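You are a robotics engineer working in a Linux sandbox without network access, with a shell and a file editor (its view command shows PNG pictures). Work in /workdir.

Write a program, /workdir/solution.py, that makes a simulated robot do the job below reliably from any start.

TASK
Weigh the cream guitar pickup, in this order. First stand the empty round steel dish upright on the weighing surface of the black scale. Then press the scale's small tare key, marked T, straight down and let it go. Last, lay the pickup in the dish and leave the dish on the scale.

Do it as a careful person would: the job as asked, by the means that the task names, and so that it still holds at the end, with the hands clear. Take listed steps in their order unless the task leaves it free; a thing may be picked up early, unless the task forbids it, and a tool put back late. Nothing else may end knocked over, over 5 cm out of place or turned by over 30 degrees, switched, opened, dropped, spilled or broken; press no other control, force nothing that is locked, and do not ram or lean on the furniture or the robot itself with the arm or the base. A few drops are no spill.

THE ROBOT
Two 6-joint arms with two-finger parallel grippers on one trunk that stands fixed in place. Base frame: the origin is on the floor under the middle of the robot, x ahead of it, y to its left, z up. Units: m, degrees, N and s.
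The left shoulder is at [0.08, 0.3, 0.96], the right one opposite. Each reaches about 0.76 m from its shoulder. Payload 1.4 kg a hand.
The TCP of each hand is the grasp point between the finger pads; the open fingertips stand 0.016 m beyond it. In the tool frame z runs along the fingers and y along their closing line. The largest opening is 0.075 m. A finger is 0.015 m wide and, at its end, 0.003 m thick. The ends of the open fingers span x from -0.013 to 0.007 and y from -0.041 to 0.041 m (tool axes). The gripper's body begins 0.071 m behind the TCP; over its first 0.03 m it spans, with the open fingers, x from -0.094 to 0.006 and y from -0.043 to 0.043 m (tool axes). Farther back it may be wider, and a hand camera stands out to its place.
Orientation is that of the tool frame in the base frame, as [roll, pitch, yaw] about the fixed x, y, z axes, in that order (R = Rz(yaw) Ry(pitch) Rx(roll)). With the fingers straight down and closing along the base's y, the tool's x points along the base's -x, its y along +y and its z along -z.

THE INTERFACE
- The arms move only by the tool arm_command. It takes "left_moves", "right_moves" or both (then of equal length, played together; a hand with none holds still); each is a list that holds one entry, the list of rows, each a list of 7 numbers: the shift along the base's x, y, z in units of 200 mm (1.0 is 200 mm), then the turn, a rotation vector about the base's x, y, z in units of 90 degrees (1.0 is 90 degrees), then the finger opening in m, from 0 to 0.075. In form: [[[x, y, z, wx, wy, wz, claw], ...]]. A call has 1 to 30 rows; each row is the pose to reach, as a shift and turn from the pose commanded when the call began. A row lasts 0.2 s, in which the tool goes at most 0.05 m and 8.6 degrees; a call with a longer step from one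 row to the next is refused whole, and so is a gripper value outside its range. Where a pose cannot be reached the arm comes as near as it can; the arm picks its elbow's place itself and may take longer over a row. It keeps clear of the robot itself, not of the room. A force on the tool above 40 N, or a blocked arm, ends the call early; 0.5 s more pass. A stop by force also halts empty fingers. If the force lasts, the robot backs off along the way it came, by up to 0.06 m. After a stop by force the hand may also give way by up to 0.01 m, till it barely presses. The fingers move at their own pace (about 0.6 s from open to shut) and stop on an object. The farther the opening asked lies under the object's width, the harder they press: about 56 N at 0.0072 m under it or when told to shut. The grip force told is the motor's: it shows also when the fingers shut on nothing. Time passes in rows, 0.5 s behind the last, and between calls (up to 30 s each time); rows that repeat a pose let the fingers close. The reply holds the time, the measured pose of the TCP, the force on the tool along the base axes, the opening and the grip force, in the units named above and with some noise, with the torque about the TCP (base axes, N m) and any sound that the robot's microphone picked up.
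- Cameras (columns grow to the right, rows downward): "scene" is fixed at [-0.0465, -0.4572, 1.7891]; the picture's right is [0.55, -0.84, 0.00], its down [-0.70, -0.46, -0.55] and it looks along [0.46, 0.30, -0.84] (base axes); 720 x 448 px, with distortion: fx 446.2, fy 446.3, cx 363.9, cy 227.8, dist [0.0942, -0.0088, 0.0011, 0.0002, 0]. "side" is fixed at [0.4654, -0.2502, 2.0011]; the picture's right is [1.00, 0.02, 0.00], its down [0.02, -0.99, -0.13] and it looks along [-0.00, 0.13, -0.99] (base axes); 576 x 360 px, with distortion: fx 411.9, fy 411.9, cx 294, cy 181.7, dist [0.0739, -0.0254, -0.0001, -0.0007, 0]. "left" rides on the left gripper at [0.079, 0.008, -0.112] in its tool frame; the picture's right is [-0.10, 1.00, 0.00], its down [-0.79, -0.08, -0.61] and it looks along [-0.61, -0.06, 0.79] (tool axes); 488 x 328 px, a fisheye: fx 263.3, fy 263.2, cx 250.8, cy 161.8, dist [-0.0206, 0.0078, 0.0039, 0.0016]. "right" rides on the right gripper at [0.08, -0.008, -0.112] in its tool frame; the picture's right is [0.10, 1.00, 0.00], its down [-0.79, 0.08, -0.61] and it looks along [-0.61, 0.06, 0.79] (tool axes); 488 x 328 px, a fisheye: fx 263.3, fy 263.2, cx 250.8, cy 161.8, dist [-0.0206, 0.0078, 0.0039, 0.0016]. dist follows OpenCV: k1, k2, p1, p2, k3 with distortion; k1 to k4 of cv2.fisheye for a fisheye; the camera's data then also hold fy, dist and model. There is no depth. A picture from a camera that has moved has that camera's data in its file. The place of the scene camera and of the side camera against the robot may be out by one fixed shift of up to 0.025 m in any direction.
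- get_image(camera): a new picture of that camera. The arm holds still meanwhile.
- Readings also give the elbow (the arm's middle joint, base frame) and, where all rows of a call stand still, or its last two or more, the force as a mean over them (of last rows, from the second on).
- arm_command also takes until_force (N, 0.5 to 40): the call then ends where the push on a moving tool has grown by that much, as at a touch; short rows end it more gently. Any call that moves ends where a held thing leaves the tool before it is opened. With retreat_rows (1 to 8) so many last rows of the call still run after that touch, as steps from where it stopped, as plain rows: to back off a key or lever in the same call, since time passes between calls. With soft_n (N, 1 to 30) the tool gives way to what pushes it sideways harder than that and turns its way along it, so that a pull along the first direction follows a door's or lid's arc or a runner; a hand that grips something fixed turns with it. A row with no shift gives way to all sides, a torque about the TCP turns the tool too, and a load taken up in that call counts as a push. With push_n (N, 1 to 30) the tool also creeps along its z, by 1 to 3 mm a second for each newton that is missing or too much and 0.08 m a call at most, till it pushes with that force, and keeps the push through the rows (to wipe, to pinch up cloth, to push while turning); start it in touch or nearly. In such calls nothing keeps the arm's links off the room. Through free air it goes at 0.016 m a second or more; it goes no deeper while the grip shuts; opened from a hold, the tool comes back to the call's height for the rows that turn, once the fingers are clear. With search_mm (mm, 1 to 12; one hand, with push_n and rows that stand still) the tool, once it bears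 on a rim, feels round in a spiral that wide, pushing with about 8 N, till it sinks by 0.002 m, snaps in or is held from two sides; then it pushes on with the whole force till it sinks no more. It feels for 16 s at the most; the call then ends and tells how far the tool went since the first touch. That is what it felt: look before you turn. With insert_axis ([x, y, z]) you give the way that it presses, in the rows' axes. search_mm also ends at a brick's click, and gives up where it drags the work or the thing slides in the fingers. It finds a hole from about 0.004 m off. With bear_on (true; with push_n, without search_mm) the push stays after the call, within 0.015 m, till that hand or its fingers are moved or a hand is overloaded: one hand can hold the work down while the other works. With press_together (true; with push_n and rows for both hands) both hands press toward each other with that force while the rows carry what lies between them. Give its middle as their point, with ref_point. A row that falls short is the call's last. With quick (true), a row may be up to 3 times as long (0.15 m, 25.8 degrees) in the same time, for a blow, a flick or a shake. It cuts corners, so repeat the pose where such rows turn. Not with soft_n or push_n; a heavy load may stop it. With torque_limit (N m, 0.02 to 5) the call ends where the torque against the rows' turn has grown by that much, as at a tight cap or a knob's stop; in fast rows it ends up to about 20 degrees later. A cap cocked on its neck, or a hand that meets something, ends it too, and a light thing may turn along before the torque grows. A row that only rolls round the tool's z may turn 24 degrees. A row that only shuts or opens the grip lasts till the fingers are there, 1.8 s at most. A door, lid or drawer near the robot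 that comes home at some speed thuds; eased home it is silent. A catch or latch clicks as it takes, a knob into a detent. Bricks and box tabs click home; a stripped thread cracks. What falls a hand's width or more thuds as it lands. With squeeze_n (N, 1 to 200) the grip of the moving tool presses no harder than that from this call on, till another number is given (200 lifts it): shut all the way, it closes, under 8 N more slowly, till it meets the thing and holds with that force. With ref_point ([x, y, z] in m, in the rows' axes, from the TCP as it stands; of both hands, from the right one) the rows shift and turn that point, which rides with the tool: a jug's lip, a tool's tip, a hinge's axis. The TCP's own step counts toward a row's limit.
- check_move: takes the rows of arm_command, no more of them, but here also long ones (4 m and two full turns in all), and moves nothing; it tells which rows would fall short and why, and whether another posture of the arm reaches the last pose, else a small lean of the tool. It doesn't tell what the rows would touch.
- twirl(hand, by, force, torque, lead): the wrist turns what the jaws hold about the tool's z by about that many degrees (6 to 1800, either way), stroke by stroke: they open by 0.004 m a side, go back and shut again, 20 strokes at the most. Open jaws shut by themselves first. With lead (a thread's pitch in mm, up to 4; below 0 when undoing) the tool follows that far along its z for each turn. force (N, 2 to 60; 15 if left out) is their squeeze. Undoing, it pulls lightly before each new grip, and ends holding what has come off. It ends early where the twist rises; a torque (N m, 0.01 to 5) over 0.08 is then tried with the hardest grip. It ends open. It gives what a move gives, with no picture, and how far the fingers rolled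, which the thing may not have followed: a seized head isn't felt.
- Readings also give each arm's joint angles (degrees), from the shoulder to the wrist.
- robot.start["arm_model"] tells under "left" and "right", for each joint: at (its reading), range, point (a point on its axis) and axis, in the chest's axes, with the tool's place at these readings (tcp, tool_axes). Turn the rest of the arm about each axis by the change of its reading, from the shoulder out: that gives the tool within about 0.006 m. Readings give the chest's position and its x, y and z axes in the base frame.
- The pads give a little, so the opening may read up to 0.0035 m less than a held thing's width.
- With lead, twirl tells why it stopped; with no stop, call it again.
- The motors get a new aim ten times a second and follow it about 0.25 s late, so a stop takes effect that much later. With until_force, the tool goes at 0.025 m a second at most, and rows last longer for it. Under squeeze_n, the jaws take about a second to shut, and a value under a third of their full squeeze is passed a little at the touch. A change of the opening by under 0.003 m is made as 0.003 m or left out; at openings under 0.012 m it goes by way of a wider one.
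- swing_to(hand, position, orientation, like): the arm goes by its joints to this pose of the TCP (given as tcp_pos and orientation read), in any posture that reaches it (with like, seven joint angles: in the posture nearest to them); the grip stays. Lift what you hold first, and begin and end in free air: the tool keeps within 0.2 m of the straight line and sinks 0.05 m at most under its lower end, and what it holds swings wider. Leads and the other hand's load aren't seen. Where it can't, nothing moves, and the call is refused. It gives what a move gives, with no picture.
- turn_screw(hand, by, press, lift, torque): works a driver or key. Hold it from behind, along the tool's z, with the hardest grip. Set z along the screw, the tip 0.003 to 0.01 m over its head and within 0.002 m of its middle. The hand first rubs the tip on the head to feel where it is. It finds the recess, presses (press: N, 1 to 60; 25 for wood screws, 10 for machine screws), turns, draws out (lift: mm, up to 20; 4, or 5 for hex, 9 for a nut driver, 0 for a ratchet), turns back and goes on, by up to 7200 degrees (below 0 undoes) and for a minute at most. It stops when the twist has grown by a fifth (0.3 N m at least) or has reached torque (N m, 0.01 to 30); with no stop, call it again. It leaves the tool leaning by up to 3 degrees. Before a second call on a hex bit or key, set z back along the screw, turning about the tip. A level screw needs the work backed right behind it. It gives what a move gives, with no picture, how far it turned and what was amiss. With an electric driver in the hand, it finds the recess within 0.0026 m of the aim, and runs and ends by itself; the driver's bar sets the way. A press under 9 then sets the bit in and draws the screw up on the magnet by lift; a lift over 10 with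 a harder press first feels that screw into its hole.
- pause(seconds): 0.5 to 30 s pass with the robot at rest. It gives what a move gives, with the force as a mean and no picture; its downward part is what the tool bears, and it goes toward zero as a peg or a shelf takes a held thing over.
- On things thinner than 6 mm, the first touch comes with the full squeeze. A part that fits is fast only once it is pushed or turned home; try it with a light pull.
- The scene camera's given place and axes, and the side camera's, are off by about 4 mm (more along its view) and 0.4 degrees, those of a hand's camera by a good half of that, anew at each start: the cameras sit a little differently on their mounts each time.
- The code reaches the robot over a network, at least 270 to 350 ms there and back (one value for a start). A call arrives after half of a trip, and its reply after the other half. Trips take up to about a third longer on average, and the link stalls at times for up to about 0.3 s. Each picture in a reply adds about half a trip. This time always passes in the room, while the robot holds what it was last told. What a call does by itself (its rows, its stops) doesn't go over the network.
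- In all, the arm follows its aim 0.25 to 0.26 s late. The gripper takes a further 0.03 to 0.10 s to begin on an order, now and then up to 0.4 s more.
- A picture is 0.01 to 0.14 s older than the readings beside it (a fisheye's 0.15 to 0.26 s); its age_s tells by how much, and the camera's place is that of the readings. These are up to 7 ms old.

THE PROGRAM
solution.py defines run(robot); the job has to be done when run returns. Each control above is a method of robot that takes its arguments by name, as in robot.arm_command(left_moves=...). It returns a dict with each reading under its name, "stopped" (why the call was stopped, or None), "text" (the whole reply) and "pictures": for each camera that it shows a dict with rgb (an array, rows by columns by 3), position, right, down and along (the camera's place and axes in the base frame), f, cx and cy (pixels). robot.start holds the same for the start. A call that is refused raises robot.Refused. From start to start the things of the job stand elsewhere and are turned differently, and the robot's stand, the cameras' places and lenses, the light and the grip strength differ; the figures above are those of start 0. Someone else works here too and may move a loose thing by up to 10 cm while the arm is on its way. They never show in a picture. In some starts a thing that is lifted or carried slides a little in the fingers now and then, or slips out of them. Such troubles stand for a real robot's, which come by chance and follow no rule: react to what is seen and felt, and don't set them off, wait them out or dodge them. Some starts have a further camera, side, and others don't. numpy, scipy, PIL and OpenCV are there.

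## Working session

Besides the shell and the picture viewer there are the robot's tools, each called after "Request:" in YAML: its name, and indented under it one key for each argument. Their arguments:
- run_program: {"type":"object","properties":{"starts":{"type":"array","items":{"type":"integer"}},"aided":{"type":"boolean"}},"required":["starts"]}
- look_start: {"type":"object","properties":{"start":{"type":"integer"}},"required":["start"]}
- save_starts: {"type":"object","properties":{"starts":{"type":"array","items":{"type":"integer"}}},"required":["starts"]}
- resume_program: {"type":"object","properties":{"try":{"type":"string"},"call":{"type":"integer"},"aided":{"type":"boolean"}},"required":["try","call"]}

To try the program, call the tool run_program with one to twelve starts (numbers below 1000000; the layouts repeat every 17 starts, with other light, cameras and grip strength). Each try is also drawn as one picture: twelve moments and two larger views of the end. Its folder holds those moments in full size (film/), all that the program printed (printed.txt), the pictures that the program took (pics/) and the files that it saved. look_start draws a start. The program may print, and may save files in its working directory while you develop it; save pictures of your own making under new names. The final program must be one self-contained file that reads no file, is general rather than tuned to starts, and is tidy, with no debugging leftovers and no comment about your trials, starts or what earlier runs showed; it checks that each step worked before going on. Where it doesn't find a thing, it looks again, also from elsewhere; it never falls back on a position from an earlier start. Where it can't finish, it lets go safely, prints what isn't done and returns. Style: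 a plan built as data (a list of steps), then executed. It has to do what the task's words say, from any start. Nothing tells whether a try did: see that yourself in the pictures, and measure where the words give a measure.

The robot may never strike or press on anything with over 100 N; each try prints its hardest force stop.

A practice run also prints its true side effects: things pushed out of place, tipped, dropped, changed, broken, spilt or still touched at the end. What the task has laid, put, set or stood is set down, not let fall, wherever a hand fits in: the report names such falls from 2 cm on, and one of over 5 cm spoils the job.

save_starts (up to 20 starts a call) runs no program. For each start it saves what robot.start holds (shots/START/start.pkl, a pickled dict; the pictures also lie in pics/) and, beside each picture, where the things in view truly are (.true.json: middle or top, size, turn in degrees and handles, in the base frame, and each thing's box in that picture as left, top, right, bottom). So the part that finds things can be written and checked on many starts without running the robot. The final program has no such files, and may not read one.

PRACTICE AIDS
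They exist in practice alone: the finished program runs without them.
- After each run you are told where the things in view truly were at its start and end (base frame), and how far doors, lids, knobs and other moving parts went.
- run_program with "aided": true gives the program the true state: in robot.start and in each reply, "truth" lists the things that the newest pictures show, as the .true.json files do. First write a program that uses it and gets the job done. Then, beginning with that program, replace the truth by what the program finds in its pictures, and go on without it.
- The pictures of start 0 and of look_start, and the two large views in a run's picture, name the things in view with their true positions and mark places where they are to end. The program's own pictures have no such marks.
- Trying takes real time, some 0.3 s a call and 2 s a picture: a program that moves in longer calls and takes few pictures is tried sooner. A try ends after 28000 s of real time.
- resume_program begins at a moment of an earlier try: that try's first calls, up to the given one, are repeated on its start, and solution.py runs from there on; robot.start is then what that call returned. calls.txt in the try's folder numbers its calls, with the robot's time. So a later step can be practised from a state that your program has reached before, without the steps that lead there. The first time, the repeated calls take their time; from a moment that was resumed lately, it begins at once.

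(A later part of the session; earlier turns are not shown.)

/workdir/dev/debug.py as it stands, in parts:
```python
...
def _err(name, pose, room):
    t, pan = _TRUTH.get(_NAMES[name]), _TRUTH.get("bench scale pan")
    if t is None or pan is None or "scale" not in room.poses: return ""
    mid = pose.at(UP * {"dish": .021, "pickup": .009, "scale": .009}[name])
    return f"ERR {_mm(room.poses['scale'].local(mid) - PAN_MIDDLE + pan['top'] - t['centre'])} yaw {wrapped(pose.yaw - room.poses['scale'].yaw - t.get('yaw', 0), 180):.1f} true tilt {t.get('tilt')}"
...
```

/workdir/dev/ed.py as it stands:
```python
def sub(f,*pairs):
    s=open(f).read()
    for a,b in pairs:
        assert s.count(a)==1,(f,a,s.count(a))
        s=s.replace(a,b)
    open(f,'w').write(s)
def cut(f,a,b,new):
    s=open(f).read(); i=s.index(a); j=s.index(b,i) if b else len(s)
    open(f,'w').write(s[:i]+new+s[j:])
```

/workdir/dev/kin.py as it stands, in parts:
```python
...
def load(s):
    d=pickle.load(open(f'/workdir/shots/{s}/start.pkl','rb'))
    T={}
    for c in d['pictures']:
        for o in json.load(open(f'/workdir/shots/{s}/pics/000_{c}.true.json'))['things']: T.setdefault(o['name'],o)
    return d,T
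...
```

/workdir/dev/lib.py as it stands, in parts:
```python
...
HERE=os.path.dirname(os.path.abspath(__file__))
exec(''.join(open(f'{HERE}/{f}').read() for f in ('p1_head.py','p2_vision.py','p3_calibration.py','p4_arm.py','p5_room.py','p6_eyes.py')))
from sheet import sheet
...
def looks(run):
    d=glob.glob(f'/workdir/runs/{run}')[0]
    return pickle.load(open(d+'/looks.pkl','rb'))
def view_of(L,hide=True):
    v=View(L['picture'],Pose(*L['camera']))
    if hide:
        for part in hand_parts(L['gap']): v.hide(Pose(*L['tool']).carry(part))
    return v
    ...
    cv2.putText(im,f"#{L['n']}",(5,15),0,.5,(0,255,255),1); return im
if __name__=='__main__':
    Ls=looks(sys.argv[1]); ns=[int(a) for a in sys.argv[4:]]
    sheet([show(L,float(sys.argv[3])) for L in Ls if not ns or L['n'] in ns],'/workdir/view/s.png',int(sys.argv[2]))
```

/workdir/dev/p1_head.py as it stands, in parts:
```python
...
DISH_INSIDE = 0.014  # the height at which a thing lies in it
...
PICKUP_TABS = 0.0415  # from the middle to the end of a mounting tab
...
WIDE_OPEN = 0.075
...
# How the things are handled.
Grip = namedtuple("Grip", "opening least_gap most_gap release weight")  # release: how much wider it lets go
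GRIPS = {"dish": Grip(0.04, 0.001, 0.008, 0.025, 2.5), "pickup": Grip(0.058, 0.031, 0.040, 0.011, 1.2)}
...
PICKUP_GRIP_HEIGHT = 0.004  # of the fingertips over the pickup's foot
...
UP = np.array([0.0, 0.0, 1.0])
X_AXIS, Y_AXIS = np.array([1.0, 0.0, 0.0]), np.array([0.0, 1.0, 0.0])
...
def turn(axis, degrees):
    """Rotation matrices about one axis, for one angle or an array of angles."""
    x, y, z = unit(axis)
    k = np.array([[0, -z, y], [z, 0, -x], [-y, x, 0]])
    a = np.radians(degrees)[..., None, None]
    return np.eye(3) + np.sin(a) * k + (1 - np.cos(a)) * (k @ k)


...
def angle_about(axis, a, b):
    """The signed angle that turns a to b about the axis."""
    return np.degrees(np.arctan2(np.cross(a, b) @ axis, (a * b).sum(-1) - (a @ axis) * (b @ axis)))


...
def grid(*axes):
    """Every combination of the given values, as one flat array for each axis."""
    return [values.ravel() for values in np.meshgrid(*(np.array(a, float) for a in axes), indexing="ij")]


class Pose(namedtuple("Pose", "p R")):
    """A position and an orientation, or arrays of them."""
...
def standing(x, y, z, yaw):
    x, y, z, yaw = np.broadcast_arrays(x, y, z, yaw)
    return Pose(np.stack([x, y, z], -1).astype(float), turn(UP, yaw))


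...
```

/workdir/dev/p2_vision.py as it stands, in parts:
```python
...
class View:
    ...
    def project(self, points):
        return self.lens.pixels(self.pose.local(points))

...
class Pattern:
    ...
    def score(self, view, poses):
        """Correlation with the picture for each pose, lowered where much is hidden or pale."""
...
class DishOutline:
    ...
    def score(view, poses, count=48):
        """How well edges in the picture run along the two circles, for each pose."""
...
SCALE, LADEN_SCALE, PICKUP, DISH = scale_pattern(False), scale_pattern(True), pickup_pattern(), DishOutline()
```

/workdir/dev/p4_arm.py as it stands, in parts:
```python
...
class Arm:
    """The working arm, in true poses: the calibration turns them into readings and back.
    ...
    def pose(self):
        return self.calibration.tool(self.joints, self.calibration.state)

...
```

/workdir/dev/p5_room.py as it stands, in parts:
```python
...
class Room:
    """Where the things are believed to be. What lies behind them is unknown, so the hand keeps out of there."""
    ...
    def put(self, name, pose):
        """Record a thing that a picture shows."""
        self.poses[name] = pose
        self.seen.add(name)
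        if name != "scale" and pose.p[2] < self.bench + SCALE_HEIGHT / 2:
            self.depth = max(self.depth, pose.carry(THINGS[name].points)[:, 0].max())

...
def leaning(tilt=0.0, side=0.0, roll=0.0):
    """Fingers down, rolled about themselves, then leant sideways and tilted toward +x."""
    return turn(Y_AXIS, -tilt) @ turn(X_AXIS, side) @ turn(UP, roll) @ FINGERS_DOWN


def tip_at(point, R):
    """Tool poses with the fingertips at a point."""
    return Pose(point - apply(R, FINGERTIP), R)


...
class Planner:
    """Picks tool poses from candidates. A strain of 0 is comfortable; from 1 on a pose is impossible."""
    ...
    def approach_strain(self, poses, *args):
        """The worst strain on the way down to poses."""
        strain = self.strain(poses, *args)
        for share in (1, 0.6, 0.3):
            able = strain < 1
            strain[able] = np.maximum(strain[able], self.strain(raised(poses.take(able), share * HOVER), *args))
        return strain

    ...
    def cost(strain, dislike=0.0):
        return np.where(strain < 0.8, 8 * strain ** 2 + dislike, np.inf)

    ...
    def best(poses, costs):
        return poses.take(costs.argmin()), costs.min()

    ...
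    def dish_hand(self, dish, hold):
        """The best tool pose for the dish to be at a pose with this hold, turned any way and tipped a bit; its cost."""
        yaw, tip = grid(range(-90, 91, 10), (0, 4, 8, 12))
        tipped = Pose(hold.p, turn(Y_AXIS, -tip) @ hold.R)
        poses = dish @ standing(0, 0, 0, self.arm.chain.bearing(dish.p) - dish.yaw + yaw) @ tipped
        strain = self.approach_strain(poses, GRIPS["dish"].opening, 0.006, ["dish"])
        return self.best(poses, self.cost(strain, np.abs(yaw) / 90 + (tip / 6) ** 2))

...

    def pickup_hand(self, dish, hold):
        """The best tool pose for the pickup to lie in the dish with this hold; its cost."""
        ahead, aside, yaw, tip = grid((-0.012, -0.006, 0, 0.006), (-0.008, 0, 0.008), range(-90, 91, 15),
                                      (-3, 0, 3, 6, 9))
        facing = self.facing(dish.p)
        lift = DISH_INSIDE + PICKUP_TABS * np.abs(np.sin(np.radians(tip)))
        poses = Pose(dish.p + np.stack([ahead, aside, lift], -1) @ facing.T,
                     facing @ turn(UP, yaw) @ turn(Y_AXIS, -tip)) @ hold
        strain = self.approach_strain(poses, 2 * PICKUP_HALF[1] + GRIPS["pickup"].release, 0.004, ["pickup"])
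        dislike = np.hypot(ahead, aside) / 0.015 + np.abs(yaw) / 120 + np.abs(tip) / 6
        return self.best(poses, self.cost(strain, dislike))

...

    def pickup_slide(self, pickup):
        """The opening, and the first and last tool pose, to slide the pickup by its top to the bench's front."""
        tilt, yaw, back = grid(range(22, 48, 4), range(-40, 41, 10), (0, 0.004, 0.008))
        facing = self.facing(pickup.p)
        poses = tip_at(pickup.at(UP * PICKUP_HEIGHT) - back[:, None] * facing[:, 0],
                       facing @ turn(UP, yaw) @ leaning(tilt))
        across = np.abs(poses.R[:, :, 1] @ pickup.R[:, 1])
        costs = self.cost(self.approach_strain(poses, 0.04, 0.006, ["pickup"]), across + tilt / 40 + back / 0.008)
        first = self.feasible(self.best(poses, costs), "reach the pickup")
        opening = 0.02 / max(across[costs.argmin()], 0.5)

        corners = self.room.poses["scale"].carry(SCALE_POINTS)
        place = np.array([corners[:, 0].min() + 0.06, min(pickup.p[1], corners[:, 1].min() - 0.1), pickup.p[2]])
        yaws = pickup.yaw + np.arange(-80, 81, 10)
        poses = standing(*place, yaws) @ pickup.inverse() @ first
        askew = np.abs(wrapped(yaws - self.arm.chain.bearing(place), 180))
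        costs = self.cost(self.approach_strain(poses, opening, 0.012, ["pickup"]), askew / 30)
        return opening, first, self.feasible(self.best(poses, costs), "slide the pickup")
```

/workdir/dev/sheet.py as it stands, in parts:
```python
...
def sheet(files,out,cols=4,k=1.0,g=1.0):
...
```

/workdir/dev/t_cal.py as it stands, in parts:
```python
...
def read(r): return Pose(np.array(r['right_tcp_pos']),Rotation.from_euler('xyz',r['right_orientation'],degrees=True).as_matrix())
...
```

```bash
cd /workdir/dev; sed -n '/== move_pickup/,$p' /workdir/runs/012_start16/dbg.txt | cut -c1-150 | grep -E "SPOT|GRASP|TROUBLE|n2[0-9]|stopped|n1[0-9]" | head -80
```

```text
  #57 t134 n11 g[ 626.5 -280.   986.7] e[-0.6 -1.8 -1.5] a0.6 F[-4.2 -0.2 -0.4] gap 74.7/0   
SPOT pickup [ 691.  -278.3  903.1] 90.0 score 0.79 ERR [-2.1 -1.6  0. ] yaw -0.6 true tilt 0
GRASP cost inf
  #67 t152 n14 g[ 678.8 -279.4  939.3] e[ 0.9  1.  -3.7] a0.1 F[-3.   0.8  6. ] gap 39.6/0   
  #68 t159 n28 g[ 587.2 -272.3  935.8] e[ 12.    0.  -18.2] a5.1 F[ 3.7 -0.5  2.2] gap 39.6/0   
  #72 t169 n12 g[ 552.6 -279.9 1000.4] e[ 0.5 -0.3 -0.3] a0.2 F[-7.3 -0.7 -3.1] gap 74.7/0   
SPOT pickup [ 689.3 -278.1  903.1] 90.8 score 0.83 ERR [-3.8 -1.5  0. ] yaw 0.2 true tilt 0
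SPOT pickup [ 691.3 -278.9  903.1] 90.3 score 0.79 ERR [-1.8 -2.3  0. ] yaw -0.3 true tilt 0
GRASP cost inf
  #83 t189 n13 g[ 678.4 -279.9  938.9] e[ 1.3  0.8 -3.3] a0.1 F[-3.5 -0.8  5.7] gap 39.6/0   
  #84 t196 n28 g[ 587.2 -272.9  935.8] e[ 11.6  -0.  -18. ] a5.1 F[5.5 0.1 2.3] gap 39.6/1   
  #88 t206 n12 g[ 552.6 -280.5 1000.4] e[ 0.7  0.2 -0.8] a0.3 F[-6.1  0.5 -3.1] gap 74.7/0   
SPOT pickup [ 688.9 -277.7  903.1] 90.7 score 0.83 ERR [-4.2 -1.   0. ] yaw 0.1 true tilt 0
SPOT pickup [ 691.2 -278.9  903.1] 89.6 score 0.79 ERR [-1.9 -2.2  0. ] yaw -0.9 true tilt 0
GRASP cost inf
== move_pickup TROUBLE there is no way to take the pickup
SPOT pickup [ 690.8 -278.9  903.1] 90.2 score 0.80 ERR [-2.3 -2.3  0. ] yaw -0.4 true tilt 0
GRASP cost inf
  #99 t225 n13 g[ 678.4 -279.5  939.5] e[ 1.8  0.2 -3.7] a0.1 F[-2.1  0.9  5.9] gap 39.6/0   
  #100 t231 n28 g[ 587.2 -273.   935.8] e[ 11.    0.3 -18.1] a4.8 F[5.1 0.2 1.8] gap 40.0/0   
  #104 t241 n12 g[ 552.6 -280.5 1000.4] e[-0.6 -0.5 -4.3] a0.5 F[-4.   0.  -1.4] gap 74.7/0   
SPOT pickup [ 689.9 -278.   903.1] 91.0 score 0.82 ERR [-3.3 -1.3  0. ] yaw 0.4 true tilt 0
SPOT pickup [ 691.8 -278.9  903.1] 89.4 score 0.80 ERR [-1.3 -2.2  0. ] yaw -1.2 true tilt 0
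GRASP cost inf
  #113 t257 n11 g[ 678.3 -278.8  939. ] e[-0.8  1.2 -2.9] a0.6 F[0.2 0.  4.9] gap 39.6/0   
  #114 t264 n28 g[ 587.2 -272.9  935.8] e[ 11.6   0.1 -18.2] a6.5 F[ 1.3 -1.8  0.6] gap 40.0/1   
  #118 t274 n12 g[ 552.6 -280.4 1000.4] e[-0.4 -0.2 -3.2] a0.6 F[-5.6  0.8 -3.5] gap 74.7/0   
SPOT pickup [ 689.7 -278.1  903.1] 91.0 score 0.82 ERR [-3.4 -1.5  0. ] yaw 1.4 true tilt 0
SPOT pickup [ 691.8 -278.8  903.1] 89.5 score 0.79 ERR [-1.3 -2.2  0. ] yaw -0.1 true tilt 0
GRASP cost inf
== move_pickup TROUBLE there is no way to take the pickup
SPOT pickup [ 691.7 -279.   903.1] 89.3 score 0.80 ERR [-1.4 -2.3  0. ] yaw -0.3 true tilt 0
GRASP cost inf
  #131 t296 n14 g[ 679.  -279.6  939.1] e[ 0.5  1.2 -3.6] a0.2 F[-3.6 -1.   5.2] gap 39.6/0   
  #132 t303 n28 g[ 587.2 -273.   935.8] e[ 10.7   0.2 -18.1] a5.0 F[ 4.8 -0.1  0.7] gap 40.0/0   
  #136 t313 n12 g[ 552.6 -280.6 1000.4] e[-0.1 -0.1 -2. ] a0.4 F[-12.1   0.5  -4.8] gap 74.7/0   
SPOT pickup [ 689.6 -278.1  903.1] 90.0 score 0.82 ERR [-4.5 -1.4  0. ] yaw 0.5 true tilt 0
SPOT pickup [ 691.5 -279.2  903.1] 88.9 score 0.80 ERR [-2.6 -2.6  0. ] yaw -0.6 true tilt 0
GRASP cost inf
  #145 t329 n13 g[ 679.  -280.   938.9] e[ 1.   0.8 -3.3] a0.3 F[-6.6 -0.1  3.8] gap 39.6/0   
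  #146 t336 n28 g[ 587.2 -273.3  935.8] e[ 11.2  -0.3 -18.1] a6.3 F[ 0.5 -1.4  0. ] gap 40.0/1   
  #150 t346 n12 g[ 552.6 -280.8 1000.4] e[-0.4  0.3 -0.8] a0.1 F[-6.3  0.  -3.3] gap 74.7/0   
SPOT pickup [ 689.9 -278.3  903.1] 90.5 score 0.83 ERR [-4.2 -1.6  0. ] yaw 0.9 true tilt 0
SPOT pickup [ 692.2 -279.3  903.1] 88.8 score 0.80 ERR [-1.9 -2.7  0. ] yaw -0.8 true tilt 0
GRASP cost inf
== move_pickup TROUBLE there is no way to take the pickup
SPOT pickup [ 692.9 -279.   903.1] 88.7 score 0.80 ERR [-1.2 -2.4  0. ] yaw -0.9 true tilt 0
GRASP cost inf
  #161 t364 n11 g[ 679.4 -279.6  939.1] e[-0.3  0.6 -3. ] a0.3 F[-3.2 -0.3  4.1] gap 39.6/0   
  #162 t371 n28 g[ 587.2 -273.   935.8] e[  9.3   0.4 -18.2] a5.0 F[ 2.2 -0.2  0.9] gap 40.0/1   
  #166 t381 n12 g[ 552.6 -280.6 1000.4] e[ 0.  -0.6 -0.9] a0.1 F[-5.5  1.  -2.5] gap 74.7/0   
SPOT pickup [ 690.3 -278.   903.1] 90.2 score 0.83 ERR [-4.8 -1.3  0. ] yaw 0.6 true tilt 0
SPOT pickup [ 692.  -278.7  903.1] 89.5 score 0.81 ERR [-3.1 -2.   0. ] yaw -0.1 true tilt 0
GRASP cost inf
  #175 t396 n13 g[ 678.8 -280.   939.7] e[ 0.6  0.6 -4.1] a0.2 F[-5.8  0.4  4.2] gap 39.6/0   
  #176 t403 n28 g[ 587.2 -272.7  935.8] e[ 10.6  -0.2 -18.1] a4.7 F[ 3.9 -0.6  1.1] gap 40.0/1   
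  #180 t413 n12 g[ 552.6 -280.3 1000.4] e[ 0.2 -0.4 -0.1] a0.3 F[-2.6  0.8  0.1] gap 74.7/0   
SPOT pickup [ 690.8 -278.1  903.1] 90.4 score 0.82 ERR [-4.3 -1.5  0. ] yaw 0.8 true tilt 0
SPOT pickup [ 691.9 -279.3  903.1] 88.4 score 0.80 ERR [-3.2 -2.7  0. ] yaw -1.2 true tilt 0
GRASP cost inf
== move_pickup TROUBLE there is no way to take the pickup
SPOT pickup [ 693.1 -279.   903.1] 88.8 score 0.80 ERR [-2.  -2.4  0. ] yaw -0.8 true tilt 0
GRASP cost inf
  #192 t433 n13 g[ 679.6 -280.2  939.3] e[ 2.5  1.  -4. ] a0.4 F[-6.9 -0.2  4.3] gap 39.6/0   
== slide_pickup TROUBLE the move ended early: stopped in row 11 (right hand): the force on the tool passed its limit at 40 N (the readings are from af
== move_pickup TROUBLE the move ended early: stopped in row 11 (right hand): the force on the tool passed its limit at 40 N (the readings are from aft
SPOT pickup [ 692.7 -278.8  903.1] 88.7 score 0.81 ERR [-2.4 -2.2  0. ] yaw 0.1 true tilt 0
GRASP cost inf
  #205 t458 n15 g[ 679.8 -279.6  938.9] e[ 0.5  2.  -3.3] a0.4 F[ 1.7 -1.2  7.4] gap 39.6/0   stops so far: 1, the hardest at 40 N
  #206 t465 n28 g[ 587.2 -272.9  935.8] e[ 12.7   0.3 -17.8] a6.4 F[7.7 0.4 1.7] gap 39.6/0   stops so far: 1, the hardest at 40 N
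  #210 t475 n12 g[ 552.6 -280.4 1000.4] e[-4.3  0.8 -5.8] a1.3 F[-5.4  0.  -4. ] gap 74.7/0   stops so far: 1, the hardest at 40 N
SPOT pickup [ 691.5 -278.3  903.1] 89.7 score 0.83 ERR [-4.6 -1.6  0. ] yaw 1.1 true tilt 0
SPOT pickup [ 693.5 -279.1  903.1] 88.1 score 0.81 ERR [-2.6 -2.4  0. ] yaw -0.5 true tilt 0
GRASP cost inf
  #220 t492 n12 g[ 681.7 -280.6  938.9] e[-1.2  1.1 -2.7] a0.4 F[4.1 0.5 5.7] gap 39.6/0   stops so far: 1, the hardest at 40 N
  #221 t499 n28 g[ 587.2 -273.1  935.8] e[  9.3   1.6 -18.3] a5.2 F[ 2.2 -0.3  1.7] gap 39.6/0   stops so far: 1, the hardest at 40 N
  #225 t509 n12 g[ 552.6 -280.6 1000.4] e[-4.   0.9 -2.7] a1.1 F[-7.  -0.1 -3.3] gap 74.7/0   stops so far: 1, the hardest at 40 N
SPOT pickup [ 691.3 -278.4  903.1] 89.8 score 0.84 ERR [-4.8 -1.8  0. ] yaw 1.3 true tilt 0
SPOT pickup [ 693.6 -278.9  903.1] 88.5 score 0.81 ERR [-2.6 -2.3  0. ] yaw -0.1 true tilt 0
GRASP cost inf
```

```bash
cd /workdir/dev; sed -n '/== move_pickup/,$p' /workdir/runs/012_start16/dbg.txt | cut -c1-150 | tail -75 | grep -v settle; python3 - <<'E'
import kin
for s in range(17):
    d,T=kin.load(s); P=T['cream humbucker pickup']; print(s,P['centre'],P['yaw'],P.get('size'), T['steel parts dish']['centre'][:2])
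E
```

```text
  #243 t545 n3 g[ 587.2 -273.1  935.8] e[ -1.4   1.3 -18.7] a1.6 F[ 0.  -1.8  0.2] gap 40.0/2   stops so far: 1, the hardest at 40 N
  #244 t547 n3 g[ 585.9 -271.8  917.1] e[ 0.1 -0.7  0.8] a0.3 F[ 0.5 -0.5  0.7] gap 39.6/0   stops so far: 1, the hardest at 40 N
  #245 t549 n6 g[ 572.3 -256.6  967.1] e[-3.4  0.6 -4. ] a1.1 F[5.2 0.9 0.5] gap 39.6/0   stops so far: 1, the hardest at 40 N
  #246 t553 n12 g[ 552.6 -280.6 1000.4] e[-4.   0.7 -7. ] a1.3 F[-3.3  1.2 -1. ] gap 74.7/0   stops so far: 1, the hardest at 40 N
LOOK #247 scale_seen False weight None q [-0.1 -0.7  0.8  0.1 -1.6  1.3] scale [643.4 -12.1 903.1] 0.6 slack [0. 0. 0.]
SPOT pickup [ 670.2 -275.1  903.1] 62.1 score 0.75 ERR [-2.9 -1.3  0. ] yaw -0.5 true tilt 0
  #248 t556 n3 g[ 589.7 -279.4 1009.5] e[-4.5  1.5 -7.9] a1.8 F[3.9 0.3 0.4] gap 74.7/0   stops so far: 1, the hardest at 40 N
LOOK #249 scale_seen False weight None q [-0.1 -0.7  0.8  0.1 -1.6  1.3] scale [643.4 -12.1 903.1] 0.6 slack [0. 0. 0.]
SPOT pickup [ 671.4 -275.2  903.1] 61.8 score 0.77 ERR [-1.7 -1.3  0. ] yaw -0.8 true tilt 0
GRASP cost 8.4
== slide_pickup
== approach
  #250 t560 n7 g[ 645.5 -261.6  985.8] e[-5.   0.  -2.3] a1.3 F[-7.7 -1.9 -1.5] gap 39.6/0   stops so far: 1, the hardest at 40 N
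LOOK #251 scale_seen False weight None q [-0.1 -0.7  0.8  0.1 -1.6  1.3] scale [643.4 -12.1 903.1] 0.6 slack [0. 0. 0.]
MEASURE #251 pickup score 0.83 [ 665.  -271.   906.7] tilt 0.0 vs expected [-6.4  4.1  3.6] [0.  0.  0.5] ERR [-8.   2.9  3.6] yaw -0.2 true tilt 0
  #252 t562 n2 g[ 649.6 -263.1  961.4] e[-4.2 -0.4 -5.6] a1.3 F[4.5 0.3 1.3] gap 39.6/0   stops so far: 1, the hardest at 40 N
  #253 t564 n2 g[ 649.6 -263.1  961.4] e[1.9 0.9 2. ] a0.5 F[ 3.2  1.  -0.2] gap 39.6/0   stops so far: 1, the hardest at 40 N
  #254 t565 n1 g[ 649.6 -263.1  961.4] e[-0.9  0.1 -1.4] a0.5 F[5.9 0.8 1.7] gap 39.6/0   stops so far: 1, the hardest at 40 N
  #255 t567 n3 g[ 654.8 -265.8  947.4] e[-1.9 -0.2 -0.7] a0.2 F[-10.1  -1.2  -2.3] gap 39.6/0   stops so far: 1, the hardest at 40 N
  #256 t569 n4 g[ 657.9 -267.4  935.4] e[-1.3  1.7  2.3] a0.1 F[0.1 1.  1.7] gap 39.6/0   stops so far: 1, the hardest at 40 N
  #257 t573 n13 g[ 657.9 -267.4  939.4] e[-0.7  0.3 -4.1] a0.6 F[-1.6 -0.1  5.7] gap 39.6/0   stops so far: 1, the hardest at 40 N
  #258 t577 n13 g[ 587.2 -269.2  935.8] e[  1.1   2.1 -18.3] a1.3 F[8.2 0.5 3. ] gap 39.6/0   stops so far: 1, the hardest at 40 N
  #259 t579 n3 g[ 588.3 -267.1  917.5] e[ 1.1 -0.2  0.5] a0.4 F[-0.3  0.8  0.6] gap 39.6/0   stops so far: 1, the hardest at 40 N
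  #260 t581 n6 g[ 574.4 -251.9  967.5] e[-4.1  0.4 -7.2] a1.7 F[-0.5  0.  -1.4] gap 39.6/0   stops so far: 1, the hardest at 40 N
  #261 t585 n12 g[ 552.6 -277.  1000.4] e[-4.2  1.3 -3.4] a1.3 F[-6.   0.1 -3.2] gap 74.7/0   stops so far: 1, the hardest at 40 N
LOOK #262 scale_seen False weight None q [-0.1 -0.7  0.8  0.1 -1.6  1.3] scale [643.4 -12.1 903.1] 0.6 slack [0. 0. 0.]
SPOT pickup [ 669.8 -275.2  903.1] 62.0 score 0.76 ERR [-3.3 -1.3  0. ] yaw -0.6 true tilt 0
  #263 t588 n3 g[ 589.2 -279.5 1009.5] e[-4.2  2.5 -6.1] a1.6 F[3.1 0.3 0.6] gap 74.7/0   stops so far: 1, the hardest at 40 N
LOOK #264 scale_seen False weight None q [-0.1 -0.7  0.8  0.1 -1.6  1.3] scale [643.4 -12.1 903.1] 0.6 slack [0. 0. 0.]
SPOT pickup [ 671.  -275.8  903.1] 62.0 score 0.78 ERR [-2. -2.  0.] yaw -0.6 true tilt 0
GRASP cost 8.4
== take
== approach
  #265 t592 n10 g[ 647.2 -291.9  976.9] e[-2.3  0.7 -2.4] a1.1 F[-7.   1.8 -3.1] gap 57.7/0   stops so far: 1, the hardest at 40 N
LOOK #266 scale_seen True weight False q [-0.1 -0.5  0.7 -0.  -1.5  1.4] scale [644.1 -11.8 902.3] 0.5 slack [-0.  -0.6 -0.1]
MEASURE #266 pickup score 0.80 [ 674.2 -275.3  903.1] tilt 0.0 vs expected [3.2 0.5 0. ] [0.  0.  1.1] ERR [ 0.7 -1.8  0.9] yaw 0.5 true tilt 0
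  #267 t596 n3 g[ 659.7 -284.6  948.9] e[-2.6  1.4  2.4] a1.1 F[ 0.5 -1.4  1. ] gap 57.7/0   stops so far: 1, the hardest at 40 N
  #268 t597 n1 g[ 659.7 -284.6  948.9] e[-2.8  0.1 -6.9] a1.1 F[-5.   0.5 -0.3] gap 57.7/0   stops so far: 1, the hardest at 40 N
  #269 t598 n2 g[ 659.7 -284.6  948.9] e[ 1.2 -0.   1.6] a0.4 F[-2.4 -0.1 -2.4] gap 57.7/0   stops so far: 1, the hardest at 40 N
  #270 t601 n4 g[ 666.8 -278.9  926.9] e[ 0.9 -0.8 -0.1] a0.3 F[-4.   0.7  0.4] gap 57.7/0   stops so far: 1, the hardest at 40 N
  #271 t603 n3 g[ 666.8 -278.9  926.9] e[ 1.4 -1.1  0.1] a0.4 F[-10.6   1.6   0.3] gap 34.8/51   stops so far: 1, the hardest at 40 N
  #272 t605 n6 g[ 655.5 -289.9  966.1] e[-4.8  2.3 -8.5] a1.4 F[-0.8  0.1 -2. ] gap 34.8/51   stops so far: 1, the hardest at 40 N
  #273 t606 n1 g[ 655.5 -289.9  966.1] e[-4.8  2.2 -8.9] a1.4 F[ 0.9  0.  -0.9] gap 34.8/51   stops so far: 1, the hardest at 40 N
  #274 t608 n1 g[ 655.5 -289.9  966.1] e[-1.8 -0.8  0.8] a0.3 F[-7.6  0.8 -3.1] gap 34.8/51   stops so far: 1, the hardest at 40 N
  #275 t613 n18 g[ 629.1  -38.2 1013.6] e[-2.6  1.2  1.9] a0.6 F[10.1  4.6  1.8] gap 34.8/51   stops so far: 1, the hardest at 40 N
  #276 t614 n1 g[ 629.1  -38.2 1013.6] e[-1.8 -0.2  1.7] a0.6 F[ 4.   1.6 -0.9] gap 34.8/51   stops so far: 1, the hardest at 40 N
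MEASURE #277 dish score 0.49 [664.3 -12.8 922.4] tilt 2.6 vs expected [5.4 5.2 1.7] [ 1.6 -2.   0. ] ERR [ 4.5 -1.8  2.1] yaw -74.6 true tilt 0
  #278 t617 n4 g[646.9 -24.7 985.2] e[-2.1 -0.4  4.8] a0.2 F[-7.2 -2.9 -2.9] gap 34.8/50   stops so far: 1, the hardest at 40 N
  #279 t618 n1 g[646.9 -24.7 985.2] e[1.4 0.  2.8] a0.3 F[-0.7 -0.5 -0.5] gap 34.8/50   stops so far: 1, the hardest at 40 N
  #280 t620 n1 g[646.9 -24.7 985.2] e[ 0.1  0.3 -4.4] a0.3 F[ 5.3  1.6 -0.2] gap 34.8/51   stops so far: 1, the hardest at 40 N
  #281 t621 n1 g[646.9 -24.7 985.2] e[-0.8  0.5 -0.9] a0.5 F[-0.9 -0.9 -3.7] gap 34.8/51   stops so far: 1, the hardest at 40 N
== set_down
  #282 t623 n5 g[651.9 -21.4 973.2] e[-0.5  0.6  5.3] a0.5 F[-0.9 -1.1 -0.5] gap 34.8/51   stops so far: 1, the hardest at 40 N
  #283 t626 n8 g[655.2 -19.2 965.2] e[-0.7  0.5  0.4] a0.8 F[-1.  -0.5  0.9] gap 34.8/50   stops so far: 1, the hardest at 40 N
  #284 t628 n3 g[655.2 -19.2 961.2] e[-0.4 -0.4  4.4] a1.0 F[7.5 3.2 1.9] gap 34.8/50   stops so far: 1, the hardest at 40 N
== let_go
  #285 t629 n1 g[654.8 -19.6 965.6] e[-2.  -0.6 -0.6] a0.7 F[-10.5  -5.4  -3.6] gap 34.8/50   stops so far: 1, the hardest at 40 N
  #286 t632 n3 g[654.8 -19.6 965.6] e[-2.1 -0.9 -0.2] a0.5 F[-0.7 -0.9 -0.2] gap 45.9/0   stops so far: 1, the hardest at 40 N
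  #287 t633 n1 g[652.7 -20.5 965.4] e[-2.2 -0.5 -5.7] a0.9 F[5.7 1.4 1.4] gap 45.9/0   stops so far: 1, the hardest at 40 N
  #288 t636 n5 g[ 631.7  -34.  1015.4] e[-2.9  0.9 -8.3] a1.1 F[6.8 3.7 0.4] gap 45.9/0   stops so far: 1, the hardest at 40 N
  #289 t638 n4 g[ 570.8  -60.6 1025.5] e[-2.3  1.2 -5.5] a1.0 F[7.5 2.8 2.2] gap 74.7/0   stops so far: 1, the hardest at 40 N
LOOK #290 scale_seen True weight None q [-0.1 -0.6  0.8 -0.1 -1.6  1.4] scale [643.8 -11.6 902.4] 0.6 slack [ 0.6 -0.6  0.4]
SPOT dish [658.5 -14.6 920.4] 0.0 score 0.44 ERR [-0.3 -3.1  0. ] yaw -74.6 true tilt 0
  #291 t640 n1 g[ 574.2  -57.5 1025.2] e[-4.1 -0.6 -2.4] a0.8 F[-6.  -2.5 -2.1] gap 74.7/0   stops so far: 1, the hardest at 40 N
LOOK #292 scale_seen True weight None q [-0.1 -0.6  0.8 -0.1 -1.6  1.4] scale [643.7 -11.4 902.4] 0.6 slack [ 0.2 -0.4 -0.2]
SPOT pickup [663.2 -12.5 934.4] 43.5 score 0.84 ERR [ 1.4  0.7 -0. ] yaw -0.1 true tilt 0
== withdraw
  #293 t646 n15 g[ 400. -350. 1030.] e[-3.2 -0.3 -3.1] a1.1 F[4.2 0.1 2.1] gap 74.7/0   stops so far: 1, the hardest at 40 N
0 [0.644, -0.17, 0.909] 64.0 [0.083, 0.036, 0.018] [0.529, -0.377]
1 [0.687, -0.21, 0.909] 98.0 [0.083, 0.036, 0.018] [0.636, -0.367]
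2 [0.596, -0.29, 0.909] -56.0 [0.083, 0.036, 0.018] [0.537, -0.456]
3 [0.532, -0.194, 0.909] 104.0 [0.083, 0.036, 0.018] [0.589, -0.345]
4 [0.501, -0.218, 0.909] 178.0 [0.083, 0.036, 0.018] [0.614, -0.358]
5 [0.625, -0.155, 0.909] 149.0 [0.083, 0.036, 0.018] [0.557, -0.399]
6 [0.692, -0.163, 0.909] -100.0 [0.083, 0.036, 0.018] [0.628, -0.339]
7 [0.571, -0.197, 0.909] -154.0 [0.083, 0.036, 0.018] [0.524, -0.393]
8 [0.64, -0.206, 0.909] -145.0 [0.083, 0.036, 0.018] [0.654, -0.394]
9 [0.514, -0.241, 0.909] -161.0 [0.083, 0.036, 0.018] [0.523, -0.419]
10 [0.535, -0.326, 0.909] 26.0 [0.083, 0.036, 0.018] [0.568, -0.487]
11 [0.573, -0.165, 0.909] -174.0 [0.083, 0.036, 0.018] [0.553, -0.414]
12 [0.586, -0.236, 0.909] -18.0 [0.083, 0.036, 0.018] [0.612, -0.409]
13 [0.676, -0.15, 0.909] -32.0 [0.083, 0.036, 0.018] [0.632, -0.316]
14 [0.628, -0.232, 0.909] -87.0 [0.083, 0.036, 0.018] [0.628, -0.487]
15 [0.694, -0.154, 0.909] -167.0 [0.083, 0.036, 0.018] [0.629, -0.303]
16 [0.693, -0.285, 0.909] 90.0 [0.083, 0.036, 0.018] [0.57, -0.362]
```

```bash
cd /workdir/dev; cat > z3.py <<'E'
from lib import *
ims=[]
for run,ns in (('012_start16',None),('012_start6',None),('012_start3',None)):
    c=[]
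    for L in looks(run):
        if 'pickup' not in L['things']: continue
        P=Pose(*L['things']['pickup']); v=view_of(L); d=np.linalg.norm(v.pose.p-P.p); u=v.project(P.p[None])[0]
        if 50<u[0]<440 and 30<u[1]<200 and PICKUP.score(v,P)>.6: c.append((d,L,u))
    c.sort(key=lambda x:x[0])
    for d,L,u in [c[0],c[1],c[len(c)//2]]:
        im=cv2.getRectSubPix(L['picture']['rgb'][...,::-1].copy(),(160,110),tuple(map(float,u)))
        im=cv2.resize(im,None,fx=3.6,fy=3.6,interpolation=cv2.INTER_CUBIC); cv2.putText(im,f"{run} #{L['n']} d{d:.2f}",(5,15),0,.5,(0,255,255),1); ims.append(im)
sheet(ims,'/workdir/view/s.png',3)
E
python3 z3.py
```

```text
(no output)
```

View /workdir/view/s.png

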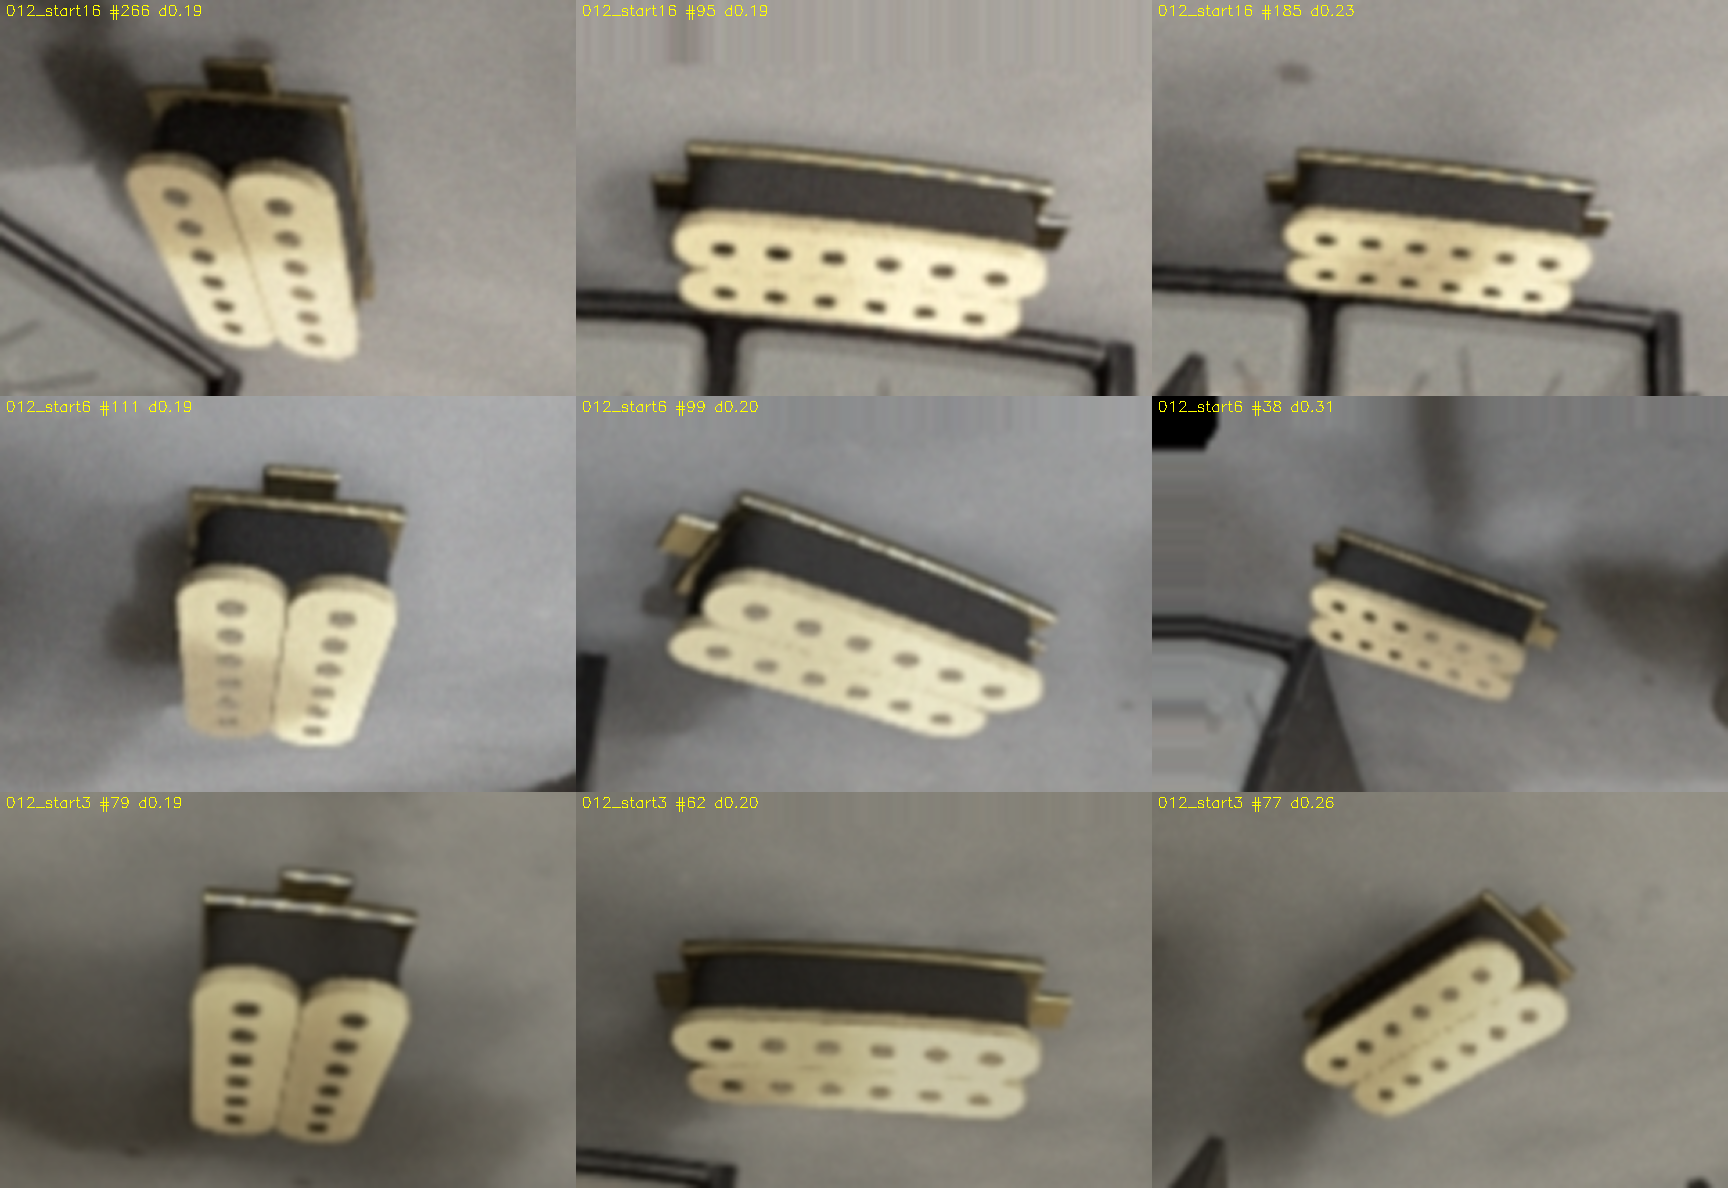

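```bash
cd /workdir/dev; cat > /tmp/e3.py <<'E'
import sys; sys.path.insert(0,'/workdir/dev')
from ed import *
cut('p1_head.py','Grip = namedtuple(','HOVER =','''# A grip: the opening on the way in, the gaps that mean a hold, how much wider it lets go, and the load.
Grip = namedtuple("Grip", "name opening least_gap most_gap release weight")
BY_WALL = Grip("dish", 0.04, 0.001, 0.008, 0.025, 2.5)
BY_SIDES = Grip("pickup", 0.058, 0.031, 0.040, 0.011, 1.2)
BY_ENDS = Grip("pickup", WIDE_OPEN, 0.060, 0.072, 0.011, 1.2)
''')
sub('p5_room.py',('GRIPS["dish"].opening','BY_WALL.opening'))
cut('p5_room.py','    def pickup_hand(','    def pickup_slide(','''    def pickup_hand(self, dish, hold, grip):
        """The best tool pose for the pickup to lie in the dish with this hold; its cost."""
        ahead, aside, yaw, tip = grid((-0.018, -0.012, -0.006, 0, 0.006), (-0.008, 0, 0.008), range(-90, 91, 15),
                                      (-3, 0, 3, 6, 9))
        facing = self.facing(dish.p)
        lift = DISH_INSIDE + PICKUP_TABS * np.abs(np.sin(np.radians(tip)))
        away = standing(0, 0, 0, angle_about(UP, hold.R[:, 2], X_AXIS)) @ hold
        poses = Pose(dish.p + np.stack([ahead, aside, lift], -1) @ facing.T,
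                     facing @ turn(UP, yaw) @ turn(Y_AXIS, -tip)) @ away
        strain = self.approach_strain(poses, min(grip.most_gap + 0.007, WIDE_OPEN), 0.004, ["pickup"])
        dislike = np.hypot(ahead, aside) / 0.015 + np.abs(yaw) / 120 + np.abs(tip) / 6
        return self.best(poses, self.cost(strain, dislike))

    def pickup_grasp(self, pickup, dish):
        """A pinch of the pickup that serves both where it lies and in the dish; its cost and its grip."""
        choices = []
        for grip, yaw, skews, cants, backs in ((BY_SIDES, 0, (-14, -7, 0, 7, 14), (-10, -5, 0, 5, 10), (0, 0.007, 0.014)),
                                               (BY_ENDS, 90, (-4, 0, 4), (-3, 0, 3), (-0.003, 0, 0.003))):
            flip, skew, cant = grid((0, 180), skews, cants)
            lift = UP * (grip.opening / 2 * np.abs(np.sin(np.radians(cant))))[:, None]
            for lean, back in zip(*grid((10, 20, 28, 34, 40, 44), backs)):
                hold = tip_at(np.array([-back, 0, PICKUP_GRIP_HEIGHT]), leaning(lean))
                poses = pickup @ Pose(lift, turn(UP, yaw + flip + skew) @ turn(X_AXIS, cant)) @ hold
                dislike = (skew / 10) ** 2 + (cant / 6) ** 2 + abs(back) / 0.015 + abs(lean - 20) / 30 + yaw / 90
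                grasp, here = self.best(poses, self.cost(self.approach_strain(poses, grip.opening, 0.002, ["pickup"]), dislike))
                choices.append((grasp, here if np.isinf(here) else here + self.pickup_hand(dish, hold, grip)[1], grip))
        return min(choices, key=lambda choice: choice[1])

''')
E
python3 /tmp/e3.py; cat > t_map.py <<'E'
import time,sys,os,pickle,types
exec(''.join(open(f).read() for f in ('p1_head.py','p2_vision.py','p3_calibration.py','p4_arm.py','p5_room.py')))
import kin
from multiprocessing import Pool
def setup(s):
    d,T=kin.load(s); arm=Arm(types.SimpleNamespace(start=d)); room=Room(); pl=Planner(arm,room)
    pan=np.array(T['bench scale pan']['top']); room.put('scale',standing(pan[0]-.018,pan[1],.9,0))
    room.put('dish',standing(*T['steel parts dish']['centre'][:2],.9,0)); goal=standing(pan[0],pan[1],.918,0); room.put('dish',goal)
    return pl,room,goal,T['cream humbucker pickup']
def one(s):
    pl,room,goal,P=setup(s); out=f"{s:2d} {P['centre'][:2]} {P['yaw']:5.0f} "
    for yaw in [P['yaw']]+list(range(0,180,10)):
        pk=standing(*P['centre'][:2],.9,yaw); room.put('pickup',pk); g,c,grip=pl.pickup_grasp(pk,goal)
        out+=('  -- ' if c==np.inf else f"{c:4.1f}{'SE'[grip is BY_ENDS]}")+' '
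    return out
if __name__=='__main__':
    print('\n'.join(Pool(os.cpu_count()).map(one,range(17))))
E
nproc; time OMP_NUM_THREADS=1 python3 t_map.py
```

```text
2
 0 [0.644, -0.17]    64  4.8E  2.2S  2.2S  2.2S  2.2S  2.6S  3.1S  3.5E  3.3E  3.3E  3.3E  3.3E  3.3E  3.3E  3.9E  3.7S  2.7S  2.2S  2.2S 
 1 [0.687, -0.21]    98  3.2E  1.8S  1.8S  1.8S  2.2S  2.7S  5.2S  7.8S  4.4E  3.4E  3.1E  3.1E  3.1E  3.6E  7.9E  6.3S  3.8S  2.7S  2.2S 
 2 [0.596, -0.29]   -56  4.9S  1.0S  1.0S  1.3S  1.7S  2.2S  2.7S  2.7E  2.4E  2.3E  2.3E  2.3E  2.4E  2.7E  2.8S  2.2S  1.7S  1.3S  1.0S 
 3 [0.532, -0.194]   104  3.1E  1.8S  1.8S  1.8S  1.8S  1.8S  1.8S  1.8S  1.8S  1.8S  2.3S  3.1E  3.1E  1.8S  1.8S  1.8S  1.8S  1.8S  1.8S 
 4 [0.501, -0.218]   178  1.0S  1.0S  1.0S  1.0S  1.0S  1.0S  1.0S  1.0S  1.0S  1.0S  1.5S  2.3E  1.5S  1.0S  1.0S  1.0S  1.0S  1.0S  1.0S 
 5 [0.625, -0.155]   149  2.2S  1.8S  1.8S  1.8S  2.1S  2.2S  2.7S  3.2E  3.1E  3.1E  3.1E  3.1E  3.1E  3.2E  3.9E  3.3S  2.1S  1.8S  1.8S 
 6 [0.692, -0.163]  -100   --   2.2S  2.2S  2.2S  2.7S  3.8S  5.6S  8.1S   --    --   6.3E  5.5E  5.8E  7.7E   --    --   7.2S  4.6S  3.0S 
 7 [0.571, -0.197]  -154  1.1S  1.1S  1.1S  1.1S  1.3S  1.5S  1.8S  2.4E  2.4E  2.4E  2.4E  2.4E  2.4E  2.5E  2.5S  1.5S  1.1S  1.1S  1.1S 
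 8 [0.64, -0.206]  -145  1.0S  1.0S  1.0S  1.0S  1.0S  1.0S  1.3S  2.2S  3.0E  2.9E  2.3E  2.3E  2.3E  2.3E  2.3E  2.5S  2.1S  2.1S  1.5S 
 9 [0.514, -0.241]  -161  1.0S  1.0S  1.0S  1.0S  1.0S  1.0S  1.0S  1.0S  1.0S  1.0S  1.5S  2.3E  1.5S  1.0S  1.0S  1.0S  1.0S  1.0S  1.0S 
10 [0.535, -0.326]    26  1.0S  1.0S  1.0S  1.0S  1.0S  1.0S  1.0S  1.0S  1.0S  2.3E  2.3E  1.5S  1.0S  1.0S  1.0S  1.0S  1.0S  1.0S  1.0S 
11 [0.573, -0.165]  -174  1.8S  1.8S  1.8S  1.8S  1.8S  1.8S  1.8S  2.6S  3.1E  3.1E  3.1E  3.1E  3.1E  3.1E  2.3S  1.8S  1.8S  1.8S  1.8S 
12 [0.586, -0.236]   -18  2.2S  2.2S  2.2S  2.2S  2.2S  2.2S  2.2S  2.2S  2.7S  3.3E  3.3E  3.3E  3.3E  2.7S  2.2S  2.2S  2.2S  2.2S  2.2S 
13 [0.676, -0.15]   -32  5.2S  2.0S  1.8S  1.8S  2.1S  2.6S  3.8S  5.2S  8.3S  3.9E  3.2E  3.1E  3.1E  3.3E  4.1E  7.8S  5.2S  3.7S  2.2S 
14 [0.628, -0.232]   -87  2.3E  1.1S  1.1S  1.1S  1.1S  1.1S  1.3S  1.8S  2.3E  2.3E  2.3E  2.3E  2.3E  2.3E  2.3E  1.3S  1.1S  1.1S  1.1S 
15 [0.694, -0.154]  -167  2.3S  2.8S  2.3S  2.4S  3.2S  4.5S  6.8S  9.5S   --    --    --    --    --    --    --    --   8.1S  5.8S  4.0S 
16 [0.693, -0.285]    90  4.3E  2.9S  2.9S  3.2S  3.7S  4.8S  7.3S  7.6E  4.5E  4.1E  4.1E  4.1E  4.4E  5.4E  8.8S  5.7S  3.7S  3.2S  2.9S 
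real	4m13.133s
user	6m45.223s
sys	0m52.348s
```

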